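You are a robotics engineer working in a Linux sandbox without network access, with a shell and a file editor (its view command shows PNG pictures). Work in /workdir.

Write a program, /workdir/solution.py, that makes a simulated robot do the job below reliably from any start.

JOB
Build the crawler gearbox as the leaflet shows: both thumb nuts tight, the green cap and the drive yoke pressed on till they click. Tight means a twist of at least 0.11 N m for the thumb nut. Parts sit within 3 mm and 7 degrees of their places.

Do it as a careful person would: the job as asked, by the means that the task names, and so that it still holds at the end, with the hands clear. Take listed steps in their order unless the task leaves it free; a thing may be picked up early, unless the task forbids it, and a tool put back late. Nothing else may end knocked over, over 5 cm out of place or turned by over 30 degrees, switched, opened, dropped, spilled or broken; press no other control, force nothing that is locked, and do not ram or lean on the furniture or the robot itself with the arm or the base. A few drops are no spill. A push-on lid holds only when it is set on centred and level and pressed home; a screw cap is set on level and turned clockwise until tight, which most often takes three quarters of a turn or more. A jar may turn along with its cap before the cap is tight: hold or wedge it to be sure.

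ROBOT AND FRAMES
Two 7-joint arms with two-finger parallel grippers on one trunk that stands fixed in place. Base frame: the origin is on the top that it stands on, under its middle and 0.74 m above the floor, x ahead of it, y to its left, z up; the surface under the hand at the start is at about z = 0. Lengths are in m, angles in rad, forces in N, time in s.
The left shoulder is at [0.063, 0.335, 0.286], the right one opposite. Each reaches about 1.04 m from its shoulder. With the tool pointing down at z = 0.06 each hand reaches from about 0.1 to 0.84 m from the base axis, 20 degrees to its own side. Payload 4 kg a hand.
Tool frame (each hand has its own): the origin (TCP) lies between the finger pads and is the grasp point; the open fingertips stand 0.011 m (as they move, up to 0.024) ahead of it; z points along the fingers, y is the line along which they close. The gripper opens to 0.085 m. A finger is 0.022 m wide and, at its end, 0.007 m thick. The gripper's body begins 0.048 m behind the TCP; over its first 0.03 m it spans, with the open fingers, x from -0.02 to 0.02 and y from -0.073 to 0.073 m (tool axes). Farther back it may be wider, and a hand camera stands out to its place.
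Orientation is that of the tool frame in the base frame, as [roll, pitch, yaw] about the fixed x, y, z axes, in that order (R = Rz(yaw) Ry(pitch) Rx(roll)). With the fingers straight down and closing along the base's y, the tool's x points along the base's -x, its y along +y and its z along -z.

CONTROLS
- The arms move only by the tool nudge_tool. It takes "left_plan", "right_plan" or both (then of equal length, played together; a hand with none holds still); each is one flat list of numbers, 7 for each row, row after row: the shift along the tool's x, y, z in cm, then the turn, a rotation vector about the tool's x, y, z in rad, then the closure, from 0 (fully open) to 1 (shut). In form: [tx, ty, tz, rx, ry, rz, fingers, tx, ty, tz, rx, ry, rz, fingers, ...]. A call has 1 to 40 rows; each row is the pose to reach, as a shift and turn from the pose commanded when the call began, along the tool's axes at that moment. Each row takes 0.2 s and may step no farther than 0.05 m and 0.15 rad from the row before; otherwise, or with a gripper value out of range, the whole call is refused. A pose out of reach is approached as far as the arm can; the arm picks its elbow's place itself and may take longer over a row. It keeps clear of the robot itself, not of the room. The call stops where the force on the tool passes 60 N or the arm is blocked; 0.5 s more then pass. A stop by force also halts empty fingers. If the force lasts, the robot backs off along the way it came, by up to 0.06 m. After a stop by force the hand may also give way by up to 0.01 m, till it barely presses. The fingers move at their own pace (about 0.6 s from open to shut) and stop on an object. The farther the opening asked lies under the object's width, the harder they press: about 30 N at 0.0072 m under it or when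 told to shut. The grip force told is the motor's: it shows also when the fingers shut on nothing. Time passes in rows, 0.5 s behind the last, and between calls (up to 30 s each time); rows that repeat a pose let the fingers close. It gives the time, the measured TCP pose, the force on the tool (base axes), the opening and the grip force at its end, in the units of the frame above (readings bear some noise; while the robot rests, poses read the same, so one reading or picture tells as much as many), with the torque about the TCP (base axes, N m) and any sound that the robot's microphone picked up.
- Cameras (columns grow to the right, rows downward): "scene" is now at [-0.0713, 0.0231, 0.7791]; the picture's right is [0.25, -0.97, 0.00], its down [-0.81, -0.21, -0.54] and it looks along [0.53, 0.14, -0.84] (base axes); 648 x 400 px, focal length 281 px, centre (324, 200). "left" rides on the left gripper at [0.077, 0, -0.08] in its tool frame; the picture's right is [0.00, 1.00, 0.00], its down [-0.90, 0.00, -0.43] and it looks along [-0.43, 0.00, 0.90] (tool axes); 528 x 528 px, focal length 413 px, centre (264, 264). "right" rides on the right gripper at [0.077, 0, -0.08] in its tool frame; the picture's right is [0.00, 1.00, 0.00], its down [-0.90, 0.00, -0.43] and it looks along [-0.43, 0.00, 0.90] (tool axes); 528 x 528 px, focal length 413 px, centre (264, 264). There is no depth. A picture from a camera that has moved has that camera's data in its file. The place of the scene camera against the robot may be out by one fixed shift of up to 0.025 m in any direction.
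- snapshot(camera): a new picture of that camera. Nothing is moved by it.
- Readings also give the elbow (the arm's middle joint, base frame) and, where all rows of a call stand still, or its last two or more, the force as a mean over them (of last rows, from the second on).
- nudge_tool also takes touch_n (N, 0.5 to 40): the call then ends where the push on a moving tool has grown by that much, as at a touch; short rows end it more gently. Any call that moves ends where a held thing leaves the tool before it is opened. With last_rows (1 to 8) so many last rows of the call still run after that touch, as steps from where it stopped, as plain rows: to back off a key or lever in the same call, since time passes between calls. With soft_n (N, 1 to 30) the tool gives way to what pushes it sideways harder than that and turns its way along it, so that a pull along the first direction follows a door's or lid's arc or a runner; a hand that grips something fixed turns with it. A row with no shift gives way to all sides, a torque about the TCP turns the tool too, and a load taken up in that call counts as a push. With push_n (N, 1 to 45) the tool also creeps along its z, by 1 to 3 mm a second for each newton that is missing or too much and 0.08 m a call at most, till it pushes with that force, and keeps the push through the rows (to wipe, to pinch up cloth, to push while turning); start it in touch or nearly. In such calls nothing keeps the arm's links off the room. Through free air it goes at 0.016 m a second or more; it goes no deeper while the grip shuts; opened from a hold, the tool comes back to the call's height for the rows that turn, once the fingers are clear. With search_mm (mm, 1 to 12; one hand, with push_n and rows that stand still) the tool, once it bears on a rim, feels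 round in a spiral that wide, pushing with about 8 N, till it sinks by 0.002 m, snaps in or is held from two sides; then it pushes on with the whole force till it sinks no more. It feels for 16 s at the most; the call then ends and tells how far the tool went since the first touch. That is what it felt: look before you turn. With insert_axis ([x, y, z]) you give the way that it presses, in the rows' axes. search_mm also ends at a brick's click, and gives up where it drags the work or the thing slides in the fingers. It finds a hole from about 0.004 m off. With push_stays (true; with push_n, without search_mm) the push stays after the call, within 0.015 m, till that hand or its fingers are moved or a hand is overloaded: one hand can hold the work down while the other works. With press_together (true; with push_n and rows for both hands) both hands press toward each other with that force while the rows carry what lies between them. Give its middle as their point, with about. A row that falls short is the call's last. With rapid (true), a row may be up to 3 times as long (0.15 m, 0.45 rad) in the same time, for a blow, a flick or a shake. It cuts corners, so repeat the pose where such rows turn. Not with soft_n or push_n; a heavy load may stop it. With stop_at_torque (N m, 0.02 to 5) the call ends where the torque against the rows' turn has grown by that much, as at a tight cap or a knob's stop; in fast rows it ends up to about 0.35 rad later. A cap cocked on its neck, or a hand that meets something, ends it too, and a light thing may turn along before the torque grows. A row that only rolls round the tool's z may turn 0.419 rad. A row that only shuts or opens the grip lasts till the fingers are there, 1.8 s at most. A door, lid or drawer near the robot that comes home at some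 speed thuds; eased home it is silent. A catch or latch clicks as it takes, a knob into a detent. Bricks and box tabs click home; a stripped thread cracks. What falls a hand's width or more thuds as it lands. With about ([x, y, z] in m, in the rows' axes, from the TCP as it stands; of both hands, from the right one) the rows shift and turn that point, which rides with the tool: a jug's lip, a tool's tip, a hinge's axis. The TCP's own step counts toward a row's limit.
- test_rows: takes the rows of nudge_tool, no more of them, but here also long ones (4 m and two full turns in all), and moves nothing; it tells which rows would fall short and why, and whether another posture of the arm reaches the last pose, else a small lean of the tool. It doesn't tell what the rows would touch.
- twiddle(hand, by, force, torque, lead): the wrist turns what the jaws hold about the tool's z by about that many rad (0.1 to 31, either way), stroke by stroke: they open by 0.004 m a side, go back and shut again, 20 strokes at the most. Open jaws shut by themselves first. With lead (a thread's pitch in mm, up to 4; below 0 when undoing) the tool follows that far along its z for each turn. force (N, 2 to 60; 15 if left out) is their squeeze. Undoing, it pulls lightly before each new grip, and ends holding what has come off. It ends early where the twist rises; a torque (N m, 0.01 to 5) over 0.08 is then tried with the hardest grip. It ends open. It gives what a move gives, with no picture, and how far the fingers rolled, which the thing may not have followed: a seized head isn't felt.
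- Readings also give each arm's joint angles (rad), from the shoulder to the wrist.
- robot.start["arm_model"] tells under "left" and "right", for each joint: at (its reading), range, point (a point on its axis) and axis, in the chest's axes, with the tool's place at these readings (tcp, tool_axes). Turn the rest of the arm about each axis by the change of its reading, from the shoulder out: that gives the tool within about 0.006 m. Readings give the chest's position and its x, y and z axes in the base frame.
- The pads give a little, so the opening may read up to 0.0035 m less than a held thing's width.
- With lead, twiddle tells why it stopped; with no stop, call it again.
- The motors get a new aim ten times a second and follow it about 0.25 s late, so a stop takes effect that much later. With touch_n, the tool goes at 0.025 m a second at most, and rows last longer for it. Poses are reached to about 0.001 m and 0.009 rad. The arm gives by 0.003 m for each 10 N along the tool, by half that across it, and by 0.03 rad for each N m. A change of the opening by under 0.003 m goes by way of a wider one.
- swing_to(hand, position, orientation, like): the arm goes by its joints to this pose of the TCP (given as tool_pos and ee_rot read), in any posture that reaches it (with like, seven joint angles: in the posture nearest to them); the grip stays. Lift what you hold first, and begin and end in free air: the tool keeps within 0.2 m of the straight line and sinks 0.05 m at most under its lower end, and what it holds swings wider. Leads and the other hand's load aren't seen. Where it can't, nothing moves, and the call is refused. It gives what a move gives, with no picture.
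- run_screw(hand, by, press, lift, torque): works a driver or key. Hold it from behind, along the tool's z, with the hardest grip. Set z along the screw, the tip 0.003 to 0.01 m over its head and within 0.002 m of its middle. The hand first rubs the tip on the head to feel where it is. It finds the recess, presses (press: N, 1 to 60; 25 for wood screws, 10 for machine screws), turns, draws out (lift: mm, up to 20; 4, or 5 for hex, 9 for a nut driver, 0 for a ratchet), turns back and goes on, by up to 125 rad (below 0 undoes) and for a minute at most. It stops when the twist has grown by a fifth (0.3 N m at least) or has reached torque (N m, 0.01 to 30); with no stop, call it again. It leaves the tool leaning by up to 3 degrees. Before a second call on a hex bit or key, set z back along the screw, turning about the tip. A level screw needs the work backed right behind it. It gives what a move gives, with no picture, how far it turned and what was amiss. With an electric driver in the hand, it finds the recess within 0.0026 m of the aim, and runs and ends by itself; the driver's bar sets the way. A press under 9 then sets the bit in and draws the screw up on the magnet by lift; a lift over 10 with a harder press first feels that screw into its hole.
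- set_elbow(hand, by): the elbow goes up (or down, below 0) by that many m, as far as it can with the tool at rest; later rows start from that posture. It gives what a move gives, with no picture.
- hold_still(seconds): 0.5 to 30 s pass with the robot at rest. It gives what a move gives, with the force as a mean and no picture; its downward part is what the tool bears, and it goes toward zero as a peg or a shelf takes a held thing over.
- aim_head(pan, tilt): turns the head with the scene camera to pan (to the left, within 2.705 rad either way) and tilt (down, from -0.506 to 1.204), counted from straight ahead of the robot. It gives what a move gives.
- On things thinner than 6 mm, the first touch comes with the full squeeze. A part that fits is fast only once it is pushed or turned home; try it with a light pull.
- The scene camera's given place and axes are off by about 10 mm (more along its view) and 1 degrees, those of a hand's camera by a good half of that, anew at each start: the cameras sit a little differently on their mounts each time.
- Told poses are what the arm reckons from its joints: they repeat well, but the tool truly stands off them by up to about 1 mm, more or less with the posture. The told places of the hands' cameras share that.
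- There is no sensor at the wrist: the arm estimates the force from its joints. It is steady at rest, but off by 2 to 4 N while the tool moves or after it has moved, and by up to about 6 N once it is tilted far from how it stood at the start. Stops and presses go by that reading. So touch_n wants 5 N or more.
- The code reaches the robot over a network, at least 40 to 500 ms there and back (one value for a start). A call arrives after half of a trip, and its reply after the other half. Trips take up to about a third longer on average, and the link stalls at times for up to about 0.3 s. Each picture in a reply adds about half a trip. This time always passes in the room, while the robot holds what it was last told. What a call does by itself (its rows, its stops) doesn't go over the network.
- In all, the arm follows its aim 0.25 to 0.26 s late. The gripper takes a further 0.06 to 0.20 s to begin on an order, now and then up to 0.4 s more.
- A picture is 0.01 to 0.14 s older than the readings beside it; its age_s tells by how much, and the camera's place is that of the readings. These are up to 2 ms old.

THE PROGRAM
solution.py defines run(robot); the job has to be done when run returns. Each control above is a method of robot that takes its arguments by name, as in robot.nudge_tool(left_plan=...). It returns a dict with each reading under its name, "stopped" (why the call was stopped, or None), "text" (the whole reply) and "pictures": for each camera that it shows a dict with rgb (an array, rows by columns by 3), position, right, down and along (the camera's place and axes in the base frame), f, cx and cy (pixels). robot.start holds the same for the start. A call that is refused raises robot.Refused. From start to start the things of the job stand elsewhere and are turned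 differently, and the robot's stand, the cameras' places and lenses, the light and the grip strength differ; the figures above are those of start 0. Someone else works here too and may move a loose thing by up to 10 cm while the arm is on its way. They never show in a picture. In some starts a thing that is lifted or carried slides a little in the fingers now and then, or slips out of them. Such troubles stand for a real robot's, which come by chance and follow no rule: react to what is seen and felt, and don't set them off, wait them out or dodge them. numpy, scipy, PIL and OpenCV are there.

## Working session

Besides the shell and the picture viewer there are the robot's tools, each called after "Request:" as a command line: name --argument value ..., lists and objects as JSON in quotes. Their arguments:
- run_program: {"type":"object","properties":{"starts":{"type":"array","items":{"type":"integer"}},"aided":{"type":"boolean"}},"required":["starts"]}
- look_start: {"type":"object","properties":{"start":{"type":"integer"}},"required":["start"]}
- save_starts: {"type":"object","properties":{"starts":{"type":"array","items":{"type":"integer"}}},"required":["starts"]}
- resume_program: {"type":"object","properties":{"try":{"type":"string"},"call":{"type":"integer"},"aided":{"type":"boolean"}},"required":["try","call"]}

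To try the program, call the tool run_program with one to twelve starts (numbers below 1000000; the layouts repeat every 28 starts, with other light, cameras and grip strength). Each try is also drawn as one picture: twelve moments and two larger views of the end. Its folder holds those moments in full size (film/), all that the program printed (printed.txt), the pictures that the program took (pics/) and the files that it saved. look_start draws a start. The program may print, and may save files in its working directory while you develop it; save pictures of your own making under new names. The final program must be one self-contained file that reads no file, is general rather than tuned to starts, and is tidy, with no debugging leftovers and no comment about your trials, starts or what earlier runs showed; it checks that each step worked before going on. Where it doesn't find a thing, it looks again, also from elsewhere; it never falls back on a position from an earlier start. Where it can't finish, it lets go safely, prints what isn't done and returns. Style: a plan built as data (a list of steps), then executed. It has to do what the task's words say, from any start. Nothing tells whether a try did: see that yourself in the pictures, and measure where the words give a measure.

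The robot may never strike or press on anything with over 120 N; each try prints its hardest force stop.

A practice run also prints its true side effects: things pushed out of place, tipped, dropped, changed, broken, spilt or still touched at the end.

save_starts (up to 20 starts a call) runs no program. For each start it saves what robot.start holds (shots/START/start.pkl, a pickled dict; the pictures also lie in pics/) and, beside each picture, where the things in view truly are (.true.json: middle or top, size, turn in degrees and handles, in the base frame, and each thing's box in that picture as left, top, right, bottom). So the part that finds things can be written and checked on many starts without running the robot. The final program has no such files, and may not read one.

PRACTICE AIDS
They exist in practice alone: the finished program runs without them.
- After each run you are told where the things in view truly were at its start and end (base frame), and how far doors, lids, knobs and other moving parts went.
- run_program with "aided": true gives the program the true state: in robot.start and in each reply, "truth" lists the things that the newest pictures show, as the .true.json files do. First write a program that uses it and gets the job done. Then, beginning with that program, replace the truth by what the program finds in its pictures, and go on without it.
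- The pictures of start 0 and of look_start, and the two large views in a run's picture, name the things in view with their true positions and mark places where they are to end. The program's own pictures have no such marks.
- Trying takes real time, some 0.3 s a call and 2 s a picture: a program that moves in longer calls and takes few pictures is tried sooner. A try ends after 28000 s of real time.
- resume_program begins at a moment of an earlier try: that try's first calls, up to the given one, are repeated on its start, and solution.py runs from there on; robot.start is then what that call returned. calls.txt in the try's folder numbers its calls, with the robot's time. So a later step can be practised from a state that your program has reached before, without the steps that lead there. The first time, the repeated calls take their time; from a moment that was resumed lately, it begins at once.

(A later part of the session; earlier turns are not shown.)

```bash
cd /workdir && cat src/40_hand* src/45_bench*
```

```text
# ---------------------------------------------------------------------------
# The hands
# ---------------------------------------------------------------------------

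FULL_OPENING = 0.0851
HALF_PAD = 11 * MM
UPPER_ARM, FOREARM, WRIST = 0.4208, 0.3143, 0.3095
GIVE = 0.3 * MM
OPEN_ZONE = np.array([[0.22, -0.17], [0.33, 0.17]])
ABOVE_PARTS, ABOVE_ALL = 0.12, 0.40


@dataclass(frozen=True)
class Pose:
    """A pose of the tool: head is the way to its camera's side, toward which it may lean."""
    position: np.ndarray
    head: float
    lean: float = 0.0

    @cached_property
    def frame(self):
        return Frame(self.position, turned(self.head, self.lean) * (1, -1, -1))

    def moved(self, shift):
        return replace(self, position=self.position + shift)

    def back(self, distance):
        return self.moved(-distance * self.frame.axes[:, 2])

    def at_height(self, z):
        return self.moved((z - self.position[2]) * UP)

    @property
    def upright(self):
        return replace(self, lean=0.0)

    @property
    def gate(self):
        """The nearest pose in the middle of the table, where the hand is free to turn."""
        return replace(self, position=np.append(np.clip(self.position[:2], *OPEN_ZONE), self.position[2]))


def fingertip_lead(opening):
    """How far the fingertips stand ahead of the TCP."""
    return np.interp(opening / MM, (0, 8, 17, 25, 34, 51, 68, 85), (24, 24.3, 24.4, 23.7, 23.1, 20.6, 16.8, 11)) * MM


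def gripper_spheres(opening):
    """Spheres (x, y, z, radius) in the tool's frame that cover fingers, body, wrist and camera."""
    tip, half = fingertip_lead(opening) / MM, opening / 2 / MM
    spheres = [(x * side, (half + out) * finger, tip - back, radius)
               for finger in (-1, 1) for side in (-1, 1)
               for x, out, back, radius in ((2.5, 3.5, 3, 3.5), (7.5, 3.5, 3, 3.5), (6, 5, 12, 5), (5, 7, 23, 7),
                                            (6, 13, 37, 11), (6, 20, 54, 14), (4, 18, 74, 17))]
    spheres += [(0, 0, -z, radius) for z, radius in ((72, 24), (105, 42), (140, 46), (190, 48), (250, 48), (310, 55))]
    spheres += [(x, y, -95, 22) for x in (55, 80) for y in (-12, 12)]
    return np.array(spheres) * MM


def room(poses, opening, obstacles):
    """The least distance between the gripper at any of these poses and the obstacles."""
    spheres = gripper_spheres(opening)
    centres = np.array([pose.frame.at(spheres[:, :3]) for pose in poses])
    return (obstacles.query(centres, distance_upper_bound=0.08)[0] - spheres[:, 3]).min()


def angle_about(axis, start, end):
    return np.arctan2(np.linalg.det([axis, start, end]), start @ end)


class Hand:
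    """One arm with its gripper and camera. It keeps its own measure of where the base is."""

    def __init__(self, robot, side):
        self.robot, self.side, self.shoulder = robot, side, SHOULDERS[side]
        self.sign = 1 if side == "left" else -1
        self.mount, self.base = np.zeros(6), None
        self.closure, self.parked, self.clicked = 0.0, False, False
        self.read(robot.start)
        self.aim = self.pose

    def read(self, reply):
        axes = Rotation.from_euler("xyz", reply[self.side + "_ee_rot"]).as_matrix()
        self.tool = Frame(np.array(reply[self.side + "_tool_pos"], float), axes)
        self.pose = Pose(self.tool.origin, np.arctan2(axes[0, 1], -axes[1, 1]), np.arctan2(-axes[2, 0], -axes[2, 2]))
        self.opening, self.angles = reply[self.side + "_opening"], reply[self.side + "_joint angles"]
        self.push = max(0.0, -axes[:, 2] @ reply[self.side + "_wrist_force"])
        self.clicked |= bool(re.search(r"heard:.*(snap|click)", reply["text"]))
        return reply

    @property
    def along_base(self):
        """The heading along the base at which this hand works with ease."""
        return nearest(self.base.yaw, np.pi, -self.sign * QUARTER)

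    def joints(self, pose):
        """The arm's plain posture at a pose, with the elbow up; None where it is out of reach."""
        x, _, along = pose.frame.axes.T
        wrist = pose.position - WRIST * along - self.shoulder
        span, azimuth = np.linalg.norm(wrist), bearing_of(wrist)
        if not 0.252 < span < 0.722 or apart(wrist, -2 * self.shoulder * LEFT) < 0.16:
            return None
        elbow = np.pi - np.arccos((UPPER_ARM ** 2 + FOREARM ** 2 - span ** 2) / (2 * UPPER_ARM * FOREARM))
        raised = np.arccos(wrist[2] / span) - np.arcsin(FOREARM * np.sin(elbow) / span)
        _, hinge, forearm = turned(azimuth, raised + elbow).T
        wrist_hinge, bend = np.cross(forearm, along), np.arccos(forearm @ along)
        if abs(angle_about(forearm, hinge, wrist_hinge)) > 2.0:
            wrist_hinge, bend = -wrist_hinge, -bend
        twist, roll = angle_about(forearm, hinge, wrist_hinge), angle_about(along, np.cross(along, wrist_hinge), x)
        if abs(bend) > 2.0 or abs(roll) > 2.75:
            return None
        return [-self.sign * azimuth, raised, 0.0, elbow, self.sign * twist, bend, self.sign * roll]

    def line(self, start, end, step):
        """Poses on the straight way from start to end, turned so that the wrist does not wind up."""
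        first, last = (bearing_of(pose.position - self.shoulder) for pose in (start, end))
        turn = wrap(end.head - last) - wrap(start.head - first) + wrap(last - first)
        if abs(wrap(turn)) < 0.1:
            turn = wrap(turn)
        count = np.ceil(max(np.linalg.norm(end.position - start.position) / step,
                            np.hypot(turn, end.lean - start.lean) / 0.13, 1))
        return [Pose(start.position + (end.position - start.position) * share, start.head + turn * share,
                     start.lean + (end.lean - start.lean) * share) for share in np.arange(1, count + 1) / count]

    def way(self, waypoints, step=0.03):
        return [pose for start, end in zip(waypoints, waypoints[1:]) for pose in self.line(start, end, step)]

    def route(self, start, end, opening, obstacles):
        """The waypoints of the simplest free way above the parts, or None. Where it must, the hand
        comes upright first, and goes by the middle of the table."""
        def ways_out(pose):
            pose = pose.at_height(max(start.position[2], end.position[2], ABOVE_PARTS))
            return [pose], [pose, pose.upright], [pose, pose.upright, pose.upright.gate], \
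                [pose, pose.gate, pose.upright.gate]

        margin = min(15 * MM, room([start, end], opening, obstacles) - 2 * MM)
        for out, back in sorted(itertools.product(ways_out(start), ways_out(end)), key=lambda pair: sum(map(len, pair))):
            waypoints = out + back[::-1] + [end]
            way = self.way(waypoints)[1:]
            if all(map(self.joints, way)) and room(way, opening, obstacles) > margin:
                return waypoints
        return None

    def gets_to(self, pose, opening, obstacles):
        middle = replace(pose.upright.gate, head=-self.sign * QUARTER)
        return bool(self.joints(pose) and self.route(middle, pose, opening, obstacles))

    def rows(self, poses):
        rows = []
        for pose in poses:
            step = self.aim.frame.relative(pose.frame)
            rows += [*(step.origin * 100), *Rotation.from_matrix(step.axes).as_rotvec(), self.closure]
        return {self.side + "_plan": [float(value) for value in rows]}

    def play(self, poses, **options):
        """Run through the poses till one call stops; gives the last reply."""
        for first in range(0, len(poses), 40):
            chunk = poses[first:first + 40]
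            reply = self.read(self.robot.nudge_tool(**self.rows(chunk), **options))
            short = np.linalg.norm(self.pose.position - chunk[-1].position) > 8 * MM
            if reply["stopped"] or short or "push_n" in options:
                self.aim = self.pose.back(-GIVE * self.push if "push_n" in options else 0.0)
                break
            self.aim = chunk[-1]
        return reply

    def glide(self, *waypoints, step=0.03):
        """Go through free air by straight lines."""
        end = waypoints[-1]
        way = self.way((self.aim,) + waypoints, step)
        reply = self.play(way + way[-1:])
        if reply["stopped"] or np.linalg.norm(self.pose.position - end.position) > 8 * MM:
            raise Trouble(f"the {self.side} hand did not get there: {reply['stopped'] or 'out of reach'}")

    def rise(self, direction, z):
        """Draw away from the parts, slowly at first, till the TCP is at least this high."""
        if self.aim.position[2] < z:
            self.glide(self.aim.moved(0.02 * direction), step=0.01)
            self.glide(self.aim.moved(max(0.0, z - self.aim.position[2]) / direction[2] * direction))

    def swing(self, pose):
        """Go by the joints, which ends exactly at the pose and in the plain posture."""
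        like = self.joints(pose)
        if like is None:
            raise Trouble(f"out of the {self.side} hand's reach")
        angles = Rotation.from_matrix(pose.frame.axes).as_euler("xyz")
        reply = self.read(self.robot.swing_to(hand=self.side, position=pose.position.tolist(),
                                              orientation=angles.tolist(), like=[float(j) for j in like]))
        self.aim = self.pose if reply["stopped"] else pose
        if reply["stopped"]:
            raise Trouble(f"the {self.side} hand did not get there: {reply['stopped']}")

    def travel(self, pose, obstacles):
        """Go to a pose above the things on the table. Only a far leaning hand is left as it comes."""
        if self.parked:
            self.swing(pose.upright.gate.at_height(ABOVE_ALL))
            self.parked = False
            self.glide(self.aim.at_height(max(pose.position[2], ABOVE_PARTS)))
        waypoints = self.route(self.aim, pose, self.opening, obstacles)
        if waypoints is None:
            raise Trouble(f"there is no free way for the {self.side} hand")
        self.glide(*waypoints)
        if pose.lean > -0.35:
            self.straighten(pose)

    def straighten(self, pose):
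        """Swing into the plain posture; where the arm is far from it, high above the table."""
        if np.abs(np.subtract(self.joints(pose), self.angles)).max() > 0.9 and pose.position[2] < 0.25:
            high = pose.at_height(0.27)
            self.glide(high)
            self.swing(high)
            self.glide(pose)
        self.swing(pose)

    def park(self, obstacles):
        if not self.parked:
            if self.aim.position[2] < 0.2:
                over = replace(self.aim.upright.gate, head=-self.sign * QUARTER)
                self.travel(over.at_height(max(self.aim.position[2], ABOVE_PARTS)), obstacles)
            self.glide(self.aim.at_height(max(ABOVE_ALL, self.aim.position[2])))
            self.swing(Pose(np.array([0.5, 0.33 * self.sign, 0.6]), 0.0, -0.6))
            self.parked = True

    def feel(self, pose, step=2.5 * MM):
        """Go slowly toward a pose, till a touch ends the way; tells how much of it is left."""
        start, way = self.aim, pose.position - self.aim.position
        if self.play(self.line(start, pose, step) + [pose], touch_n=6.0)["stopped"]:
            self.aim = start.moved(way * ((self.pose.position - start.position) @ way) / (way @ way))
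        return np.linalg.norm(pose.position - self.aim.position)

    def grip(self, opening):
        self.closure = float(np.clip(1 - opening / FULL_OPENING, 0, 1))
        self.play([self.aim] * 3)

    def twiddle(self, angle, torque):
        """Turn a nut on its thread; tells whether it stopped at the torque, and how far it rolled."""
        reply = self.read(self.robot.twiddle(hand=self.side, by=angle, lead=1.0, torque=torque))
        self.aim, self.closure = self.pose, float(np.clip(1 - self.opening / FULL_OPENING, 0, 1))
        return "torque asked for" in (reply["stopped"] or ""), abs(reply["fingers rolled"])

    def look(self):
        self.play([self.aim] * 2)
        return View(self.robot.snapshot(camera=self.side)["pictures"][self.side], self.mount)


# ---------------------------------------------------------------------------
# Looking over the table
# ---------------------------------------------------------------------------

SURVEY = ((0.34, 0.12, 1.57), (0.34, 0.30, -1.57), (0.22, 0.22, 0.0), (0.20, 0.02, -0.3))


class Bench:
    """The two hands, of which one works at a time, and what their cameras have seen."""

    def __init__(self, robot):
        self.hands = [Hand(robot, "left"), Hand(robot, "right")]
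        self.hand = self.hands[0]
        self.table = Table()
        self.rounds = itertools.count()
        self.inspector, self.earlier, self.earlier_loose = None, [], None

    def use(self, hand):
        for other in self.hands:
            if other is not hand:
                other.park(self.table.obstacles())
        self.hand = hand

    def go(self, pose):
        self.hand.travel(pose, self.table.obstacles())

    def look_from(self, pose):
        self.go(pose)
        return self.hand.look()

    def look_around(self, hand):
        """Views of this hand's half of the table, from a little elsewhere each time."""
        self.use(hand)
        hand.park(self.table.obstacles())
        hand.grip(FULL_OPENING)
        aside = 0.02 * np.sin(2.0 * (next(self.rounds) // 2))
        poses = [Pose(np.array([x, (y + aside) * hand.sign, 0.33]), (head + 8 * aside) * hand.sign)
                 for x, y, head in SURVEY]
        views = [self.look_from(poses[0])]
        for pose in poses[1:]:
            hand.glide(pose)
            views.append(hand.look())
        return views

    def survey(self):
        """Calibrate the cameras, list the parts, map the obstacles and look at the empty base."""
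        views = []
        for hand in self.hands:
            own = self.look_around(hand)
            if hand.base is None:
                self.calibrate(views + own)
                for view in own:
                    view.set_mount(hand.mount)
            views += own
        racks = [(view, rack) for view in views if (rack := find_rack(view))]
        if not racks:
            raise Trouble("the shafts' rack is not seen")
        rack = min(racks, key=lambda item: apart(item[0].eye, item[1].origin))[1]
        self.table.loose = find_shafts([view for view, _ in racks], rack)
        for view in views:
            self.table.note(view)
        if not self.table.listed(BRIDGE):
            raise Trouble("the bridge is not seen")
        self.table.map_out(views, self.hand.base, rack)
        self.remember(self.inspect(self.hand))

    def calibrate(self, survey):
        hand, base = self.hand, next(filter(None, map(find_base, survey)), None)
        if base is None:
            raise Trouble("the gearbox's base is not seen")
        sightings, outward = [], bearing_of(base.origin - hand.shoulder)
        for head in outward + hand.sign * np.array([2.4, 0.8, -0.8, -2.4]):
            view = self.look_from(Pose(base.origin * (1, 1, 0) + 0.18 * UP + 0.04 * heading(head), head))
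            seen = find_base(view)
            sightings += screw_sightings(view, seen) if seen else []
        hand.mount, base = calibrate(sightings, base)
        along = nearest(base.yaw, np.pi, outward)
        for x, z, head in ((STUDS[0], 0.12, along), (STUDS[1], 0.12, along), (0, 0.085, along),
                           (0, 0.085, outward + hand.sign * 2.4)):
            sightings += screw_sightings(self.look_from(Pose(base.at([x, 0, z]), head)), base)
        hand.mount, hand.base = calibrate(sightings, base)

    def inspect(self, hand):
        """Views of the gearbox from both sides, always from the same places."""
        self.use(hand)
        hand.grip(FULL_OPENING)
        return [self.look_from(Pose(hand.base.at(0.14 * UP) - 0.02 * heading(head), head))
                for head in hand.along_base + np.array([-1.4, 1.4])]

    def remember(self, views):
        """Keep views of the gearbox as it should be, to tell later what has fallen onto it."""
        self.inspector, self.earlier = self.hand, views
        self.earlier_loose = np.concatenate([self.table.clutter] + [part.outline for part in self.table.loose])

    def look_at(self, place, distance):
        """Views of a place from up to three sides."""
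        hand, obstacles = self.hand, self.table.obstacles()
        hand.grip(FULL_OPENING)
        for side in bearing_of(place - hand.shoulder) + np.array([-2.1, 0.0, 2.1]):
            for lean, aside in itertools.product((0.15, -0.2, 0.45), (0.0, 0.4, -0.4, 0.8, -0.8)):
                pose = Pose(place * (1, 1, 0), side + aside, lean).back(distance)
                if room([pose], FULL_OPENING, obstacles) > 12 * MM and hand.gets_to(pose, FULL_OPENING, obstacles):
                    yield self.look_from(pose)
                    break

    def leads(self, near):
        """Where a missing part may show: around where it was last, then all over the table."""
        self.use(self.nearer_hand(near))
        for view in self.look_at(near, 0.22):
            yield Novelty.besides(view, self.table.points())
        for hand in self.hands:
            yield from [Novelty.besides(view, self.table.points()) for view in self.look_around(hand)]

    def nearer_hand(self, place):
        middle = abs(place[1] - self.inspector.base.origin[1]) < 0.14 and place[0] > 0.15
        return self.inspector if middle else self.hands[int(place[1] < 0)]

    def seek(self, kind, near):
        """Find a part that has fallen or was moved, on the gearbox or on the table, and list it."""
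        changes = [Novelty.since(view, earlier, self.earlier_loose)
                   for view, earlier in zip(self.inspect(self.inspector), self.earlier)]
        examined = []
        for lead in itertools.chain(changes, self.leads(near)):
            places = [place for _, place in lead.pieces(kind) if self.table.covers(place)]
            for place in sorted(places, key=lambda place: apart(place, near)):
                if len(examined) < 8 and all(apart(place, other) > 15 * MM for other in examined):
                    examined.append(place)
                    if part := self.examine(kind, place, changes):
                        self.table.loose.append(part)
                        return

    def examine(self, kind, place, changes):
        """Look closely at a place; gives the part of this kind that lies there, or None."""
        self.use(self.nearer_hand(place))
        close = [Novelty.besides(view, self.table.points()) for view in self.look_at(place, 0.125)]
        novelties = [novelty.around(kind, place) for novelty in close + changes * (self.hand is self.inspector)]
        novelties = [novelty for novelty in novelties if novelty]
        return find_stray(kind, novelties, [novelty.view for novelty in close]) if len(novelties) > 1 else None
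```

```bash
cd /workdir && cat src/50_job* src/90_run*
```

```text
# ---------------------------------------------------------------------------
# Taking hold of a part
# ---------------------------------------------------------------------------

LEANS = (-1.15, 0.66)


@dataclass(frozen=True)
class Approach:
    """How a part is taken: by which hand, how it is turned and opened, the direction that it
    comes from, and by how much it then leans on to tip the part toward the upright."""
    hand: Hand
    head: float
    lean: float
    opening: float
    out: np.ndarray
    turn: float

    def pose(self, part):
        """Upright parts get their usual grip. Else the pads cover as much of the part as they can
        while the fingertips stay off the ground, before and after the part is tipped."""
        kind, (_, low, top) = part.kind, part.kind.body[0]
        if not (part.astray or self.lean):
            return Pose(part.frame.at(kind.tip * UP), self.head).back(fingertip_lead(kind.width))
        line = part.frame.at(np.linspace(low, top, 9)[:, None] * MM * UP)
        pose = Pose(line[4], self.head, self.lean)
        line, corners = pose.frame.local(line), pose.frame.local(part.frame.at(kind.corners))
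        x, z = np.mgrid[-12:12.1:1, -10:16.1:0.5].reshape(2, -1) * MM
        inside = np.minimum(HALF_PAD - np.abs(line[:, :1] - x), z - line[:, 2:])
        merit = inside.clip(0, 4 * MM).mean(axis=0) - 0.03 * np.hypot(x, z)
        may_drop = 4 * MM if kind.width > 1.3 * kind.height else 0.0
        for lean, gap in ((self.lean, 1.5 * MM), (self.lean + self.turn, 1.5 * MM - may_drop)):
            up = Pose(ZERO, self.head, lean).frame.axes[2]
            merit -= (corners @ up).min() + gap > x * up[0] + z * up[2] - HALF_PAD * abs(up[0])
        best = merit.argmax()
        return pose.moved(pose.frame.axes @ (x[best], 0, z[best])).back(fingertip_lead(kind.width))


def approaches(part, hand):
    """The ways in which a hand might take a part, each with a cost that does not yet count room."""
    kind, axis = part.kind, part.frame.axes[:, 2]
    heads = part.frame.yaw + np.arange(0, 2 * np.pi, np.pi if kind is BRIDGE else np.pi / 12)
    leans = (0.0, 0.25, 0.45, 0.65) + (-0.3, -0.7, -1.0) * part.astray
    for head, lean, slack in itertools.product(heads, leans, (12 * MM, 6 * MM)):
        skew, tilt = abs(axis @ heading(head + QUARTER)), np.arctan2(axis @ heading(head), axis[2])
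        out = UP if part.astray or kind.rest else turned(head, lean)[:, 2]
        for goal in (0.0, QUARTER, -QUARTER, np.pi) if part.astray else (0.0,):
            turn, left = wrap(goal - tilt), abs(np.sin(goal) if kind.reversible else goal / QUARTER)
            if within(lean + turn, LEANS) and skew < (0.55 if kind.width > 1.3 * kind.height else 0.3):
                cost = (0.5 * abs(wrap(head - hand.along_base)) + 8 * abs(lean)
                        + (4 * abs(lean + turn) if part.astray else 7 * (lean > 0))
                        + 15 * skew + 30 * left + 4 * (slack < 10 * MM) + hand.parked * (0.5 + 3 * part.astray))
                yield cost, Approach(hand, head, lean, kind.width + slack, out, turn)


@dataclass
class Grasp:
    """A part in a hand: its frame in the tool's axes and, as it is seen, in the camera's."""
    part: Part
    approach: Approach
    hold: Frame
    seen: Frame = None

    @property
    def hand(self):
        return self.approach.hand

    @property
    def frame(self):
        return self.hand.tool.carrying(self.hold)

    @property
    def holds(self):
        return abs(self.hand.opening - self.part.kind.width) < 4.5 * MM

    def pose_for(self, place, head):
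        """The tool's pose that has the part's foot, upright, at this place."""
        pose = Pose(ZERO, head)
        return pose.moved(place - pose.frame.at(self.hold.origin))

    def pose_to_rest(self, place, head):
        """The tool's pose that has the part, tipped as was planned, resting on this place."""
        pose = Pose(ZERO, head, self.approach.lean + self.approach.turn)
        corners = pose.frame.carrying(self.hold).at(self.part.kind.corners)
        return pose.moved(place - np.append(corners[:, :2].mean(axis=0), corners[:, 2].min()))

    def head_for(self, yaw, period):
        """The hand's heading that gives the part this yaw."""
        return nearest(self.hand.pose.head + yaw - self.frame.yaw, period, self.hand.along_base)

    def watch(self):
        """Look whether the part is still held, and follow it where it has slid along the fingers."""
        view, kind = self.hand.look(), self.part.kind
        if not self.holds:
            raise Trouble(f"the {kind.name} has slipped out")
        if self.seen is None:
            frame, _ = fit([view], kind.edges + kind.marks, self.frame, shifts(AHEAD, LEFT), 1.5 * MM)
        else:
            frame, slides = view.told.carrying(self.seen), np.linspace(-6, 6, 49) * MM
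            support = votes([view], kind.edges + kind.marks, frame, -slides[:, None] * UP)
            slide = slides[np.argmax(support * (1 - 0.03 * np.abs(slides) / MM))]
            frame, self.hold = frame.moved(-slide * UP), self.hold.moved(slide * UP)
        self.seen = view.told.relative(frame)


# ---------------------------------------------------------------------------
# The job
# ---------------------------------------------------------------------------

CRUISE = 88 * MM
NUT_TORQUE = 0.18
TRIES = 12


class Job:
    def __init__(self, robot):
        self.bench = Bench(robot)
        self.table = self.bench.table
        self.troubles = Trouble, robot.Refused
        self.grasp, self.way_out = None, UP
        self.lost_at, self.tried = None, []

    def penalty(self, hand, pose):
        """What was tried before in this step is chosen less readily."""
        return sum(6 for other, old in self.tried if other is hand and abs(wrap(old.head - pose.head)) < 0.4
                   and apart(old.position, pose.position) < 0.02)

    # Fetching a part

    def choose_part(self, kind):
        """The part of this kind to take next. One that has gone missing is looked for first."""
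        base = self.bench.hand.base.origin
        if self.lost_at is not None:
            self.bench.seek(kind, self.lost_at)
            self.lost_at = None
        if not self.table.listed(kind):
            for hand in self.bench.hands:
                for view in self.bench.look_around(hand):
                    self.table.note(view)
        if not self.table.listed(kind):
            self.bench.seek(kind, base)
        if not self.table.listed(kind):
            raise Trouble(f"no {kind.name} is in sight")
        return min(self.table.listed(kind), key=lambda part: (not part.examined, apart(part.middle, base)))

    def choose_approach(self, part):
        """The best way to take a part: as upright as can be, within easy reach, with room to spare."""
        obstacles, least, best = self.table.obstacles(without=part), np.inf, None
        options = [option for hand in self.bench.hands for option in approaches(part, hand)]
        for cost, approach in sorted(options, key=lambda option: option[0]):
            if cost >= least:
                break
            hand, pose = approach.hand, approach.pose(part)
            above = pose.moved(0.1 * approach.out)
            way = [pose] + hand.line(pose, above, 0.012)
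            postures = [hand.joints(step) for step in way]
            if None in postures:
                continue
            spare = room(way, approach.opening, obstacles)
            cost += (12 - min(spare / MM, 12) + 10 * (spare < 1.5 * MM) + self.penalty(hand, pose)
                     + 3 * max(0, abs(postures[0][6]) - 2) + 8 * max(0, abs(postures[0][3] - 1.7) - 0.6))
            if spare > -1 * MM and cost < least and hand.gets_to(above, approach.opening, obstacles):
                least, best = cost, approach
        if best is None:
            self.lose(part)
            raise Trouble(f"there is no room to take the {part.kind.name}")
        self.tried.append((best.hand, best.pose(part)))
        return best

    def lose(self, part):
        """Strike a part off the list, so that it is looked for anew."""
        self.table.loose = [other for other in self.table.loose if other is not part]
        self.lost_at = part.middle

    def locate(self, part, approach):
        """Measure a part from straight above and from over its grasp; gives the approach to match."""
        kind, hand, known = part.kind, approach.hand, part.frame
        above = approach.pose(part).moved(0.1 * approach.out)
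        beyond, obstacles = above.moved(-0.055 * heading(above.head)), self.table.obstacles()
        fits = room([beyond], approach.opening, obstacles) > 15 * MM and hand.gets_to(beyond, approach.opening, obstacles)
        views = [self.bench.look_from(beyond if fits else above)]
        self.table.note(views[0])
        if part not in self.table.loose:
            self.lost_at = known.origin if self.table.lacks(kind) else None
        if part not in self.table.listed(kind) or apart(known.origin, part.frame.origin) > 8 * MM:
            raise Trouble(f"the {kind.name} is not where it was")
        motions = shifts(AHEAD, LEFT) + (turns(0.08, UP) if kind is BRIDGE else [])
        part.frame, _ = fit(views, kind.edges, part.frame, motions, 3 * MM if part.examined else 8 * MM)
        if kind is BRIDGE:
            approach = replace(approach, head=nearest(part.frame.yaw, np.pi, approach.head))
        hand.glide(above)
        hand.swing(approach.pose(part).moved(0.045 * approach.out))
        views.append(hand.look())
        part.frame, _ = fit(views, kind.edges, part.frame, motions)
        self.shares = [fit([view], kind.edges, part.frame, shifts(AHEAD, LEFT), 0)[1] for view in views]
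        if (min(self.shares) < 0.25 or np.mean(self.shares) < 0.45) and not part.examined:
            self.lose(part)
            raise Trouble(f"the {kind.name} is not seen clearly")
        if kind is YOKE:
            part.frame = find_prongs(views, part.frame)
        return approach

    def pick(self, part):
        kind, approach = part.kind, self.choose_approach(part)
        hand = approach.hand
        self.bench.use(hand)
        hand.grip(approach.opening)
        if part.astray:
            self.bench.go(approach.pose(part).moved(0.1 * approach.out))
        else:
            self.way_out = approach.out
            approach = self.locate(part, approach)
        pose = approach.pose(part)
        hand.glide(pose.moved(0.03 * approach.out))
        if hand.feel(pose, step=4 * MM) > (2.5 if part.astray or approach.lean else 1) * MM:
            self.lose(part)
            raise Trouble(f"the fingers touched something beside the {kind.name}")
        hand.grip(0)
        hold = hand.tool.relative(part.frame)
        grasp = Grasp(part, approach, hold.moved(-hand.tool.local(part.middle)[1] * LEFT))
        if not grasp.holds:
            self.lose(part)
            hand.grip(approach.opening)
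            raise Trouble(f"the fingers did not close on the {kind.name}")
        self.table.loose.remove(part)
        self.grasp = grasp
        if not (part.astray or approach.lean):
            grasp.watch()
        self.lift()

    def lift(self):
        grasp = self.grasp
        bottom = grasp.frame.at(grasp.part.kind.corners)[:, 2].min()
        height = grasp.hand.aim.position[2] - bottom + CRUISE
        grasp.hand.rise(self.way_out, max(height, 0.15) if grasp.approach.turn else height)
        self.way_out = UP

    def resting_poses(self):
        """Poses that put the held part down, best first: the bridge on its stand, any other part on
        a free spot from which it can be taken next."""
        grasp, hand, kind = self.grasp, self.grasp.hand, self.grasp.part.kind
        if kind is BRIDGE:
            stand = self.table.rests[BRIDGE]
            yield grasp.pose_to_rest(stand.origin, grasp.head_for(stand.yaw, np.pi))
            return
        obstacles = self.table.obstacles()
        spots = self.table.cells[::3, ::3].reshape(-1, 3)
        free = obstacles.query(spots + 10 * MM * UP)[0] - kind.reach
        costs = (np.linalg.norm(spots[:, :2] - grasp.frame.origin[:2], axis=1) + 8 * np.maximum(0.035 - free, 0)
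                 + 2 * np.maximum(np.linalg.norm(spots[:, :2] - np.clip(spots[:, :2], *OPEN_ZONE), axis=1) - 0.06, 0))
        axis = grasp.pose_to_rest(ZERO, 0.0).frame.carrying(grasp.hold).axes[:, 2]
        next_lean = 0.0 if abs(axis[0]) < 0.7 else 0.55 if axis[0] > 0 or kind.reversible else -1.0
        for index in [index for index in np.argsort(costs) if free[index] > 12 * MM][:150]:
            for turn in sorted(np.arange(-5, 7) * np.pi / 6, key=abs):
                pose = grasp.pose_to_rest(spots[index], hand.aim.head + turn)
                again = Pose(spots[index], pose.head, next_lean).back(0.03)
                way = [pose, pose.moved(0.05 * UP), pose.moved(0.1 * UP), again, again.moved(0.1 * UP)]
                postures = [hand.joints(step) for step in way]
                if (None not in postures and max(abs(posture[6]) for posture in postures) < 2.6
                        and room(way, kind.width + 12 * MM, obstacles) > 12 * MM and not self.penalty(hand, pose)):
                    yield pose

    def set_down(self):
        """Put the held part down by feel, tipped as was planned."""
        grasp, hand, kind = self.grasp, self.grasp.hand, self.grasp.part.kind
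        obstacles = self.table.obstacles()
        for pose in itertools.islice(self.resting_poses(), 40):
            above = pose.at_height(max(hand.aim.position[2], pose.position[2] + CRUISE))
            if hand.route(hand.aim, above, hand.opening, obstacles):
                break
        else:
            raise Trouble(f"there is no free spot for the {kind.name}")
        self.tried.append((hand, pose))
        self.bench.go(above)
        hand.glide(pose.moved(12 * MM * UP))
        hand.feel(pose.moved(-4 * MM * UP), step=1.5 * MM)
        if not grasp.holds:
            raise Trouble(f"the {kind.name} has slipped out")
        frame = Frame(np.append(grasp.frame.origin[:2], kind.rest * (kind is BRIDGE)), turned(grasp.frame.yaw))
        if grasp.part.astray and kind is not BRIDGE:
            self.lost_at = grasp.frame.at(kind.height / 2 * UP)
        else:
            self.table.loose.append(Part(kind, frame))
        self.let_go()

    def let_go(self):
        hand, self.grasp = self.grasp.hand, None
        hand.grip(hand.opening + 8 * MM if hand.closure == 1 else hand.opening)
        hand.rise(UP, max(ABOVE_PARTS, hand.aim.position[2] + 0.03))

    # Building a part in

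    def insert(self, step):
        """Bring the held part over its pin or pocket and feel it down, searching where it sticks."""
        grasp, hand = self.grasp, self.grasp.hand
        periods = {BRIDGE: 2 * np.pi, YOKE: np.pi}
        head = grasp.head_for(hand.base.yaw, periods[step.kind]) if step.kind in periods else hand.along_base
        self.bench.go(grasp.pose_for(hand.base.at([step.x, 0, CRUISE]), head))
        if step.mouth + 8 * MM < CRUISE:
            hand.glide(grasp.pose_for(hand.base.at([step.x, 0, step.mouth + 8 * MM]), head))
            hand.swing(hand.aim)
        allowed = step.mouth - step.seat - 3 * MM if step.fastening else 1.9 * MM
        hand.clicked = False
        for move in ("feel", "search") * 3 + ("feel",):
            grasp.watch()
            if self.height_above(step) < allowed:
                return
            if move == "feel":
                hand.feel(hand.aim.moved(-(self.height_above(step) + 2 * MM) * UP))
            else:
                hand.play([hand.aim] * 3, push_n=10, search_mm=3)
            if self.height_above(step) < allowed and grasp.holds:
                return
        raise Trouble(f"the {step.name} does not go on")

    def height_above(self, step):
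        return self.grasp.hand.base.local(self.grasp.frame.origin)[2] - step.seat

    def snap_on(self, step):
        """Press ever harder till the part clicks. One that then resists a light pull is on, too."""
        hand = self.grasp.hand
        for force in (10, 15, 15, 20, 25):
            if not hand.clicked:
                hand.play([hand.aim] * 8, push_n=force)
        if not hand.clicked:
            hand.glide(hand.pose.back(0.5 * MM))
            if hand.feel(hand.aim.moved(8 * MM * UP), step=0.5 * MM) < 2 * MM:
                raise Trouble(f"the {step.name} does not click")

    def screw_down(self, step):
        """Turn the nut till the torque stops it, and a further try does not turn it on."""
        hand, stopped = self.grasp.hand, False
        for _ in range(8):
            stopped_before, (stopped, rolled) = stopped, hand.twiddle(25.0, NUT_TORQUE)
            if stopped and stopped_before and rolled < 1.5:
                return
        raise Trouble(f"the {step.name} does not get tight")

    def accept(self, step):
        """Tell from two views whether the part sits in its place; if so, count it as built in."""
        hand = self.bench.hand
        seat = Frame(hand.base.at([step.x, 0, step.seat]), hand.base.axes)
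        views = self.bench.inspect(hand)
        if not sits_at(views, step.kind, seat):
            return False
        self.table.built.append(Part(step.kind, seat))
        self.bench.remember(views)
        return True

    def attempt(self, step):
        """One go at a step; tells whether it is done. A part that cannot be taken upright is first
        set down where it can."""
        seat = self.bench.hand.base.at([step.x, 0, step.seat])
        fell_on_seat = self.lost_at is not None and apart(self.lost_at, seat) < 15 * MM
        if fell_on_seat and not step.fastening and self.accept(step):
            self.lost_at = None
            return True
        self.pick(self.choose_part(step.kind))
        if self.grasp.part.astray or self.grasp.approach.lean:
            self.set_down()
            return False
        self.insert(step)
        if step.fastening:
            {"snap": self.snap_on, "screw": self.screw_down}[step.fastening](step)
        self.let_go()
        if not self.accept(step):
            self.lost_at = seat
            raise Trouble(f"the {step.name} does not sit in its place")
        return True

    def recover(self):
        """Put down what is held or note where it was lost, and bring the hand up."""
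        hand, grasp = self.bench.hand, self.grasp
        hand.play([hand.aim] * 3)
        if grasp and grasp.holds:
            self.lift()
            self.set_down()
            return
        if grasp:
            part, self.grasp = grasp.part, None
            hand.grip(part.kind.width + 8 * MM)
            if part.kind.rest and not part.astray and apart(grasp.frame.origin, part.frame.origin) < 15 * MM:
                self.table.loose.append(replace(part, examined=False))
            else:
                self.lost_at = grasp.frame.at(part.kind.height / 2 * UP)
        hand.rise(self.way_out, ABOVE_PARTS)
        self.way_out = UP

    def persist(self, name, action):
        """Repeat an action till it tells that it is done, clearing up after each trouble."""
        self.tried, troubled = [], False
        for _ in range(TRIES):
            try:
                if troubled:
                    self.recover()
                troubled = False
                if action():
                    return True
            except self.troubles as trouble:
                print(f"{name}: {trouble}")
                troubled = True
        return False

    def prepare(self):
        self.bench.survey()
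        return True

    def withdraw(self):
        self.recover()
        for hand in sorted(self.bench.hands, key=lambda hand: hand is not self.bench.hand):
            hand.park(self.table.obstacles())
        return True


def run(robot):
    job = Job(robot)
    steps = list(PLAN)
    if job.persist("looking over the table", job.prepare):
        while steps and job.persist(steps[0].name, partial(job.attempt, steps[0])):
            steps.pop(0)
    job.persist("withdrawing the hands", job.withdraw)
    print("Not done: " + ", ".join(step.name for step in steps) if steps else "The gearbox is built.")
```

```bash
cd /workdir && cat build.sh dev_tail.py pk_state.py sm.py exv.py vhead.py sub.py lg.sh; ls runs; nproc
```

```text
#!/bin/bash
# build.sh [dev LAST [DROP-expr(i,step) [SEED [RESUME [extra code]]]]]
cd /workdir; cat src/*.py > solution.py
if [ "$1" = dev ]; then echo "LAST=${2:-20};DROP=lambda i,step:${3:-0};SEED=${4:-0};RESUME='$5';$6" >> solution.py; cat pk_state.py dev_tail.py >> solution.py; fi
python3 -c "import ast;ast.parse(open('solution.py').read())"; python3 -m pyflakes solution.py 2>/dev/null | head
# ---- dev tail ----
import os as _os, traceback as _tb, time as _time
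np.set_printoptions(precision=1, suppress=True, linewidth=200)
_S={'n':0,'calls':0,'tag':'init','job':None,'drop':None}
def log(*a):
    with open('log.txt','a') as f: _print(*a,file=f)
_print=print
def print(*a): log('!!',*a)
class _Robot:
    def __init__(s,r): s._r=r;s.start=r.start;s.Refused=r.Refused
    def __getattr__(s,name):
        f=getattr(s._r,name)
        def g(**k):
            _S['calls']+=1;r=f(**k)
            if r.get('clock',0)>3600: raise RuntimeError('dev time limit')
            if 'clock' in r and name!='snapshot':
                _S['last']=r;gr=_S['job'].grasp
                if gr and gr.holds and r[gr.hand.side+'_opening']<gr.hand.opening-0.002: log('  LOST #%d'%_S['calls'],name,'from',gr.frame.origin*1000,'to',np.array(r[gr.hand.side+'_tool_pos'])*1000,r[gr.hand.side+'_opening'])
            side=k.get('hand') or ('left' if 'left_plan' in k else 'right')
            opt={a:b for a,b in k.items() if a not in('left_plan','right_plan','hand','position','orientation','like','camera')}
            extra=[l for l in r['text'].split('\n') if not any(l.startswith(p) for p in('left_','right_','left joints','right joints','clock','chest','head pan'))]
            if name!='snapshot' and (extra or 'push_n' in opt):
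                log('  #%d'%_S['calls'],name,opt,'t%.0f'%r['clock'],np.array(r[side+'_tool_pos'])*1000,'F',r[side+'_wrist_force'],'M',r[side+'_moment'],'w%.1f'%(r[side+'_opening']*1000),' | '.join(extra).replace('the force on the tool changed by as much as was asked; the commanded pose now lies on the row\'s line, as far along as the tool got','TOUCH').replace('; the commanded pose is now the measured one','').replace('the right tool ','').replace('the left tool ','').replace(' (right hand)','').replace(' (left hand)','')[:420])
            return r
        return g
_look=Hand.look
def look(s):
    v=_look(s);_S['n']+=1;j=_S['job'];g=j.grasp if j else None
    _pk.dump(dict(pic=_pic(v),mount=s.mount,side=s.side,tool=(s.tool.origin,s.tool.axes),base=s.base and (s.base.origin,s.base.axes),opening=s.opening,held=g and (g.part.kind.name,g.hold.origin,g.hold.axes)),open('v%03d_%s.pkl'%(_S['n'],_S['tag']),'wb'))
    return v
Hand.look=look
_play=Hand.play
def play(s,poses,**o):
    g=_S['job'].grasp
    if _S['drop'] is not None and g and s.closure==1 and not o and g.seen is not None and poses[0] is not s.aim:
        k=_S['drop'];_S['drop']-=len(poses)
        if _S['drop']<0 and k<37:
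            _S['drop']=None;ps=poses[:k+2];rows=s.rows(ps);key=list(rows)[0];a=np.array(rows[key]).reshape(-1,7);a[k:,6]=max(0,1-(s.opening+.012)/FULL_OPENING)
            a=np.concatenate([a,a[-1:],a[-1:]])[:40];r=s.read(s.robot.nudge_tool(**{key:a.ravel().tolist()}));s.aim=s.pose if r['stopped'] else ps[-1]
            log('  DROP',g.part.kind.name,g.frame.origin*1000);r=dict(_play(s,[s.aim]*4));r['stopped']='the held thing left the tool (test)';return r
    return _play(s,poses,**o)
Hand.play=play
def _wrapm(cls,name,after,before=None):
    f=getattr(cls,name)
    def g(s,*a,**k):
        if before: before(s,*a)
        r=f(s,*a,**k);after(s,r,*a);return r
    setattr(cls,name,g)
_tilt=lambda F:np.arccos(np.clip(F.axes[2,2],-1,1))
_wrapm(Bench,'calibrate',lambda s,r,*a:log('cal',s.hand.side,s.hand.mount*1000,s.hand.base.origin*1000,round(s.hand.base.yaw,4)))
_wrapm(Bench,'survey',lambda s,r:log('survey',len(s.table.loose),{k:n for k in _KINDS if (n:=[np.round(p.frame.origin[:2]*1000).astype(int).tolist() for p in s.table.loose if p.kind.name==k]) is not None and len(n)!=sum(st.kind.name==k for st in PLAN)}))
_wrapm(Bench,'seek',lambda s,r,*a:None,lambda s,k,p:log(' seek',k.name,p*1000,'v%d'%_S['n']))
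_wrapm(Bench,'examine',lambda s,r,k,p,c:log(' examined v%d'%_S['n'],p*1000,r and '%s tilt %.2f yaw %.2f astray %d'%(r.middle*1000,_tilt(r.frame),wrap(r.frame.yaw),r.astray)))
_ex=Bench.examine
def _examine(s,k,p,c):
    n=_S['n'];r=_ex(s,k,p,c);_dump(dict(kind=k,place=p,changes=c,earlier=s.earlier,el=s.earlier_loose.astype(np.float32),first=n+1,last=_S['n'],points=s.table.points().astype(np.float32),part=r,same=s.hand is s.inspector),'ex%03d.pkl'%_S['n']);return r
Bench.examine=_examine
_wrapm(Job,'choose_approach',lambda s,r,p:log(' approach',p.kind.name,p.frame.origin*1000,r.hand.side,'head %.2f lean %.2f'%(wrap(r.head),r.lean),'turn %.2f slack %.0f'%(r.turn,(r.opening-p.kind.width)*1000),'call',_S['calls']))
_wrapm(Job,'locate',lambda s,r,p,a:log(' located v%d'%_S['n'],p.frame.origin*1000,'yaw %.3f'%p.frame.yaw,'shares %.2f %.2f'%tuple(s.shares)))
_wrapm(Job,'set_down',lambda s,r:log(' set_down',s.tried[-1][1].position*1000,'head %.2f lean %.2f'%(wrap(s.tried[-1][1].head),s.tried[-1][1].lean)))
_wrapm(Grasp,'watch',lambda s,r:log(' watch v%d'%_S['n'],'slide %.2f'%((s.hold.origin[2]-_S['hz'])*1000),'w%.1f'%(s.hand.opening*1000)),lambda s:_S.update(hz=s.hold.origin[2]))
_wrapm(Job,'accept',lambda s,r,*a:log(' check v%d dz %.1f share %.2f'%(_S['n'],sits_at.last[0]*1000,sits_at.last[1]),r,'col %.2f'%sits_at.last[2]))
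def _felt(s,r,*a,**k):
    g=_S['job'].grasp
    if g: log('   foot',s.base.local(g.frame.origin)*1000,'left %.1f'%(r*1000))
_wrapm(Hand,'feel',_felt)
def run(robot):
    robot=_Robot(robot);job=_S['job']=Job(robot);first=0
    try:
        if RESUME:
            job,first,_S['calls'],_S['n']=_undump(RESUME,robot);_S['job']=job
        elif not job.persist('survey',job.prepare): return
        rng=np.random.default_rng(int(abs(job.bench.hands[0].mount[0])*1e7)+SEED)
        for i,step in list(enumerate(PLAN))[first:LAST]:
            _dump((job,i,_S['calls'],_S['n']),'state%02d.pkl'%i);_S['tag']='%02d'%i;log('STEP',i,step.name,'call',_S['calls'])
            _S['drop']=int(rng.integers(2,30)) if rng.random()<DROP(i,step) else None
            if not job.persist(step.name,partial(job.attempt,step)): log('FAILED',step.name);break
        else: _dump((job,LAST,_S['calls'],_S['n']),'state%02d.pkl'%LAST);log('END call',_S['calls'])
        _S['drop']=None;job.persist('withdraw',job.withdraw)
    except Exception:
        log(_tb.format_exc()[-700:]);_print(_tb.format_exc()[-100:])
        for h in job.bench.hands: log(h.side,h.pose.position*1000,round(h.pose.head,2),round(h.pose.lean,2),_S['last'][h.side+'_joint angles'])
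import pickle as _pk
_KINDS={k.name:k for k in [s.kind for s in PLAN]}
def _pic(v): return dict(rgb=v.rgb,f=v.focal,cx=v.centre[0]+.5,cy=v.centre[1]+.5,position=v.told.origin,right=v.told.axes[:,0],down=v.told.axes[:,1],along=v.told.axes[:,2])
def _dump(o,f):
    class P(_pk.Pickler):
        def persistent_id(s,o):
            if isinstance(o,Kind): return ('kind',o.name)
            if isinstance(o,View): return ('view',_pic(o),o.eye,o.axes)
            if type(o).__name__=='_Robot' or (isinstance(o,type) and o.__name__=='Refused'): return ('robot',isinstance(o,type))
            if isinstance(o,type) and globals().get(o.__name__) is o: return ('cls',o.__name__)
    with open(f,'wb') as h: P(h).dump(o)
def _undump(f,robot=None):
    class U(_pk.Unpickler):
        def persistent_load(s,p):
            if p[0]=='kind': return _KINDS[p[1]]
            if p[0]=='view': v=View(p[1],np.zeros(6));v.eye,v.axes=p[2:];return v
            if p[0]=='robot': return robot and (robot.Refused if p[1] else robot)
            return globals()[p[1]]
    return U(open(f,'rb')).load()
import sys,re
# compact summary: troubles, drops, seeks, odd checks
for r in sys.argv[1:]:
    out=[];step='-';said=None
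    for l in open(f'runs/{r}/log.txt').read().split('\n'):
        t=None;l=re.sub(r' +',' ',l).replace('[ ','[').replace(' ]',']');w=l.split()
        z=lambda s:re.sub(r'\.\d*','',s)
        if l.startswith('STEP'): step=w[1]
        elif l.startswith('survey') and '{}' not in l: t=l[:120]
        elif l.startswith(' approach') and ('lean 0.00' not in l or 'turn 0.00' not in l or 'slack 6' in l): t='A'+l[l.index(']')+1:].replace(' head ',' h').replace(' lean ',' l').replace(' turn ',' t').replace(' slack ',' s').replace(' call ',' #').replace('left','L').replace('right','R')
        elif l.startswith(' located') and min(map(float,w[-2:]))<.45: t='loc %s %s/%s'%(w[1],w[-2],w[-1])
        elif l.startswith(' watch') and abs(float(w[3]))>.6: t='slide %s %s'%(w[1],w[3])
        elif 'search_mm' in l: t='S'
        elif 'heard' in l and 'snap' not in l: t='<'+l.split('heard')[1][2:8]+'>'
        elif l.startswith(' LOST'): t='LOST'+z(l[l.index('from')+4:l.index(' to ')])
        elif l.startswith(' DROP'): t=z(l[1:])
        elif l.startswith(' seek'): t='seek '+w[-1]
        elif l.startswith(' examined'): t='ex '+w[1]+(z(l[l.index('['):l.index(']')+1])+'-' if 'None' in l else ' '+z(l[l.rindex('['):l.rindex(']')+1])+l[l.rindex(']')+1:].replace(' tilt ',' t').replace(' yaw ',' y').replace(' astray ',' a'))
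        elif l.startswith(' set_down'): t='put'+z(l[9:l.index(']')+1])+l[l.index(']')+1:].replace(' head ',' h').replace(' lean ',' l')
        elif l.startswith(' check') and (abs(float(w[3]))>1.5 or float(w[5])<.45 or float(w[8])<.3): t='chk %s %s/%s/%s'%(w[1],w[3],w[5],w[8])
        elif l.startswith('!!'): t='!'+l.split(': ',1)[-1].replace('the ','')[:60]
        elif l.startswith('END') or l.startswith('FAILED') or 'Error' in l: t=l[:90]
        if t:
            if said!=step: out.append('\n  %s:'%step);said=step
            out.append(t+';')
    print('==',r,' '.join(out)[:int(__import__('os').environ.get('W',2500))])
from vhead import *
def exload(run,n):
    d=undump(f'/workdir/runs/{run}/ex{n:03d}.pkl');d['views']=[loadv(run,i) for i in range(d['first'],d['last']+1)]
    d['changes']=[Novelty.since(c.view,e,d.get('el',np.zeros((1,3)))) for c,e in zip(d['changes'],d['earlier'])];d['close']=[Novelty.besides(v,d['points']) for v in d['views']];return d
def tile(N,kind,place,part,size=150,half=None):
    V=N.view;c=V.project(part.middle if part else place);half=half or (kind.reach*1.6+.004)*V.focal/np.linalg.norm(V.eye-place);k=size/(2*half)
    M=np.array([[k,0,size/2-k*c[0]],[0,k,size/2-k*c[1]]]);im=cv2.warpAffine(V.rgb,M,(size,size),flags=cv2.INTER_CUBIC);im=np.clip(255*(im/255.)**0.7,0,255).astype(np.uint8)
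    for m,col in ((N.hidden,(0,0,0)),(N.region,(255,0,255))):
        cv2.drawContours(im,cv2.findContours((cv2.warpAffine(m.astype(np.float32),M,(size,size))>.5).astype(np.uint8),cv2.RETR_LIST,cv2.CHAIN_APPROX_NONE)[0],-1,col,1)
    if part:
        for h in kind.hulls: cv2.polylines(im,[cv2.convexHull(((V.project(part.frame.at(h))-c)*k+size/2).astype(np.int32))],True,(0,255,255),1)
        cv2.circle(im,tuple(((V.project(part.frame.at(kind.height*UP))-c)*k+size/2).astype(int).tolist()),3,(255,255,0),-1)
    return im
if __name__=='__main__':
    ims=[]
    for a in sys.argv[1:]:
        r,n=a.split(':');d=exload(r,int(n));L=(d['close']+d['changes'])[:5]
        ims+=[label(tile(N,d['kind'],d['place'],d['part']),a[-7:] if not i else '') for i,N in enumerate(L)]+[np.zeros((150,150,3),np.uint8)]*(5-len(L))
    sheet(ims,5)
import glob,pickle,json,sys
for _f in sorted(glob.glob('/workdir/src/[0-8]*.py')): exec(compile(open(_f).read(),_f,'exec'))
from dataclasses import replace
np.set_printoptions(precision=2,suppress=True,linewidth=160)
def draw(V,edges,F,half=None,size=380,dots=True):
    c=V.project(F.at(np.mean([[e.x,e.y,e.z] for e in edges],0)*MM));half=half or int(max(e.radius+abs(e.x) for e in edges)*MM*1.5*413/np.linalg.norm(V.eye-F.origin)+18);k=size/(2*half)
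    M=np.array([[k,0,size/2-k*c[0]],[0,k,size/2-k*c[1]]]);im=cv2.warpAffine(V.rgb,M,(size,size),flags=cv2.INTER_CUBIC)
    im=np.clip(255*(im/255.)**0.75,0,255).astype(np.uint8)
    for e in edges if dots else ():
        p=trace(e,F.local(V.eye))[0];p=p[:,p.shape[1]//2]
        for u in V.project(F.at(p)): cv2.circle(im,tuple(np.rint((u-c)*k+size/2).astype(int).tolist()),1 if size>250 else 0,(0,255,255),-1)
    return np.ascontiguousarray(im[::-1,::-1])
def sheet(ims,cols,f='/tmp/m.png'):
    ims=list(ims);ims+=[ims[0]*0]*(-len(ims)%cols);cv2.imwrite(f,np.vstack([np.hstack(ims[i:i+cols]) for i in range(0,len(ims),cols)])[...,::-1])
def label(im,t): cv2.putText(im,t,(3,13),0,0.42,(255,255,0),1,cv2.LINE_AA);return im
KINDS={s.kind.name:s.kind for s in PLAN}
def loadv(run,n,mount=None):
    d=pickle.load(open(glob.glob(f'/workdir/runs/{run}/v{n:03d}_*')[0],'rb'));V=View(d['pic'],d['mount'] if mount is None else mount)
    V.tool=Frame(*d['tool']);V.mount=d['mount'];V.base=d['base'] and Frame(*d['base']);V.side=d['side'];V.opening=d['opening'];V.held=d['held'] and (KINDS[d['held'][0]],Frame(*d['held'][1:]));return V

exec(open("/workdir/pk_state.py").read())
undump=_undump
def sub(p,*pairs):
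    p='/workdir/src/'+p;s=open(p).read()
    for a,b in zip(pairs[::2],pairs[1::2]):
        assert a in s,(p,a);s=s.replace(a,b)
    open(p,'w').write(s)
#!/bin/bash
grep -v "^  File\|^    [a-z~^_(]" /workdir/runs/$1/log.txt | cut -c1-${2:-260}
002_start1
003_start0
004_start0
005_start0
006_start0
007_start0
008_start0
009_start2
010_start1
010_start10
010_start13
010_start3
010_start4
010_start5
010_start6
010_start7
010_start8
010_start9
011_start0
012_start0
013_start0
014_start0
015_start0
016_start0
017_start0
018_start0
019_start0
020_start1
020_start2
020_start3
020_start4
020_start5
021_start10
021_start11
021_start12
021_start2
021_start4
021_start5
021_start6
021_start7
021_start8
021_start9
022_start10
022_start4
022_start5
022_start8
023_start0
023_start1
023_start13
023_start3
023_start7
023_start9
2
```

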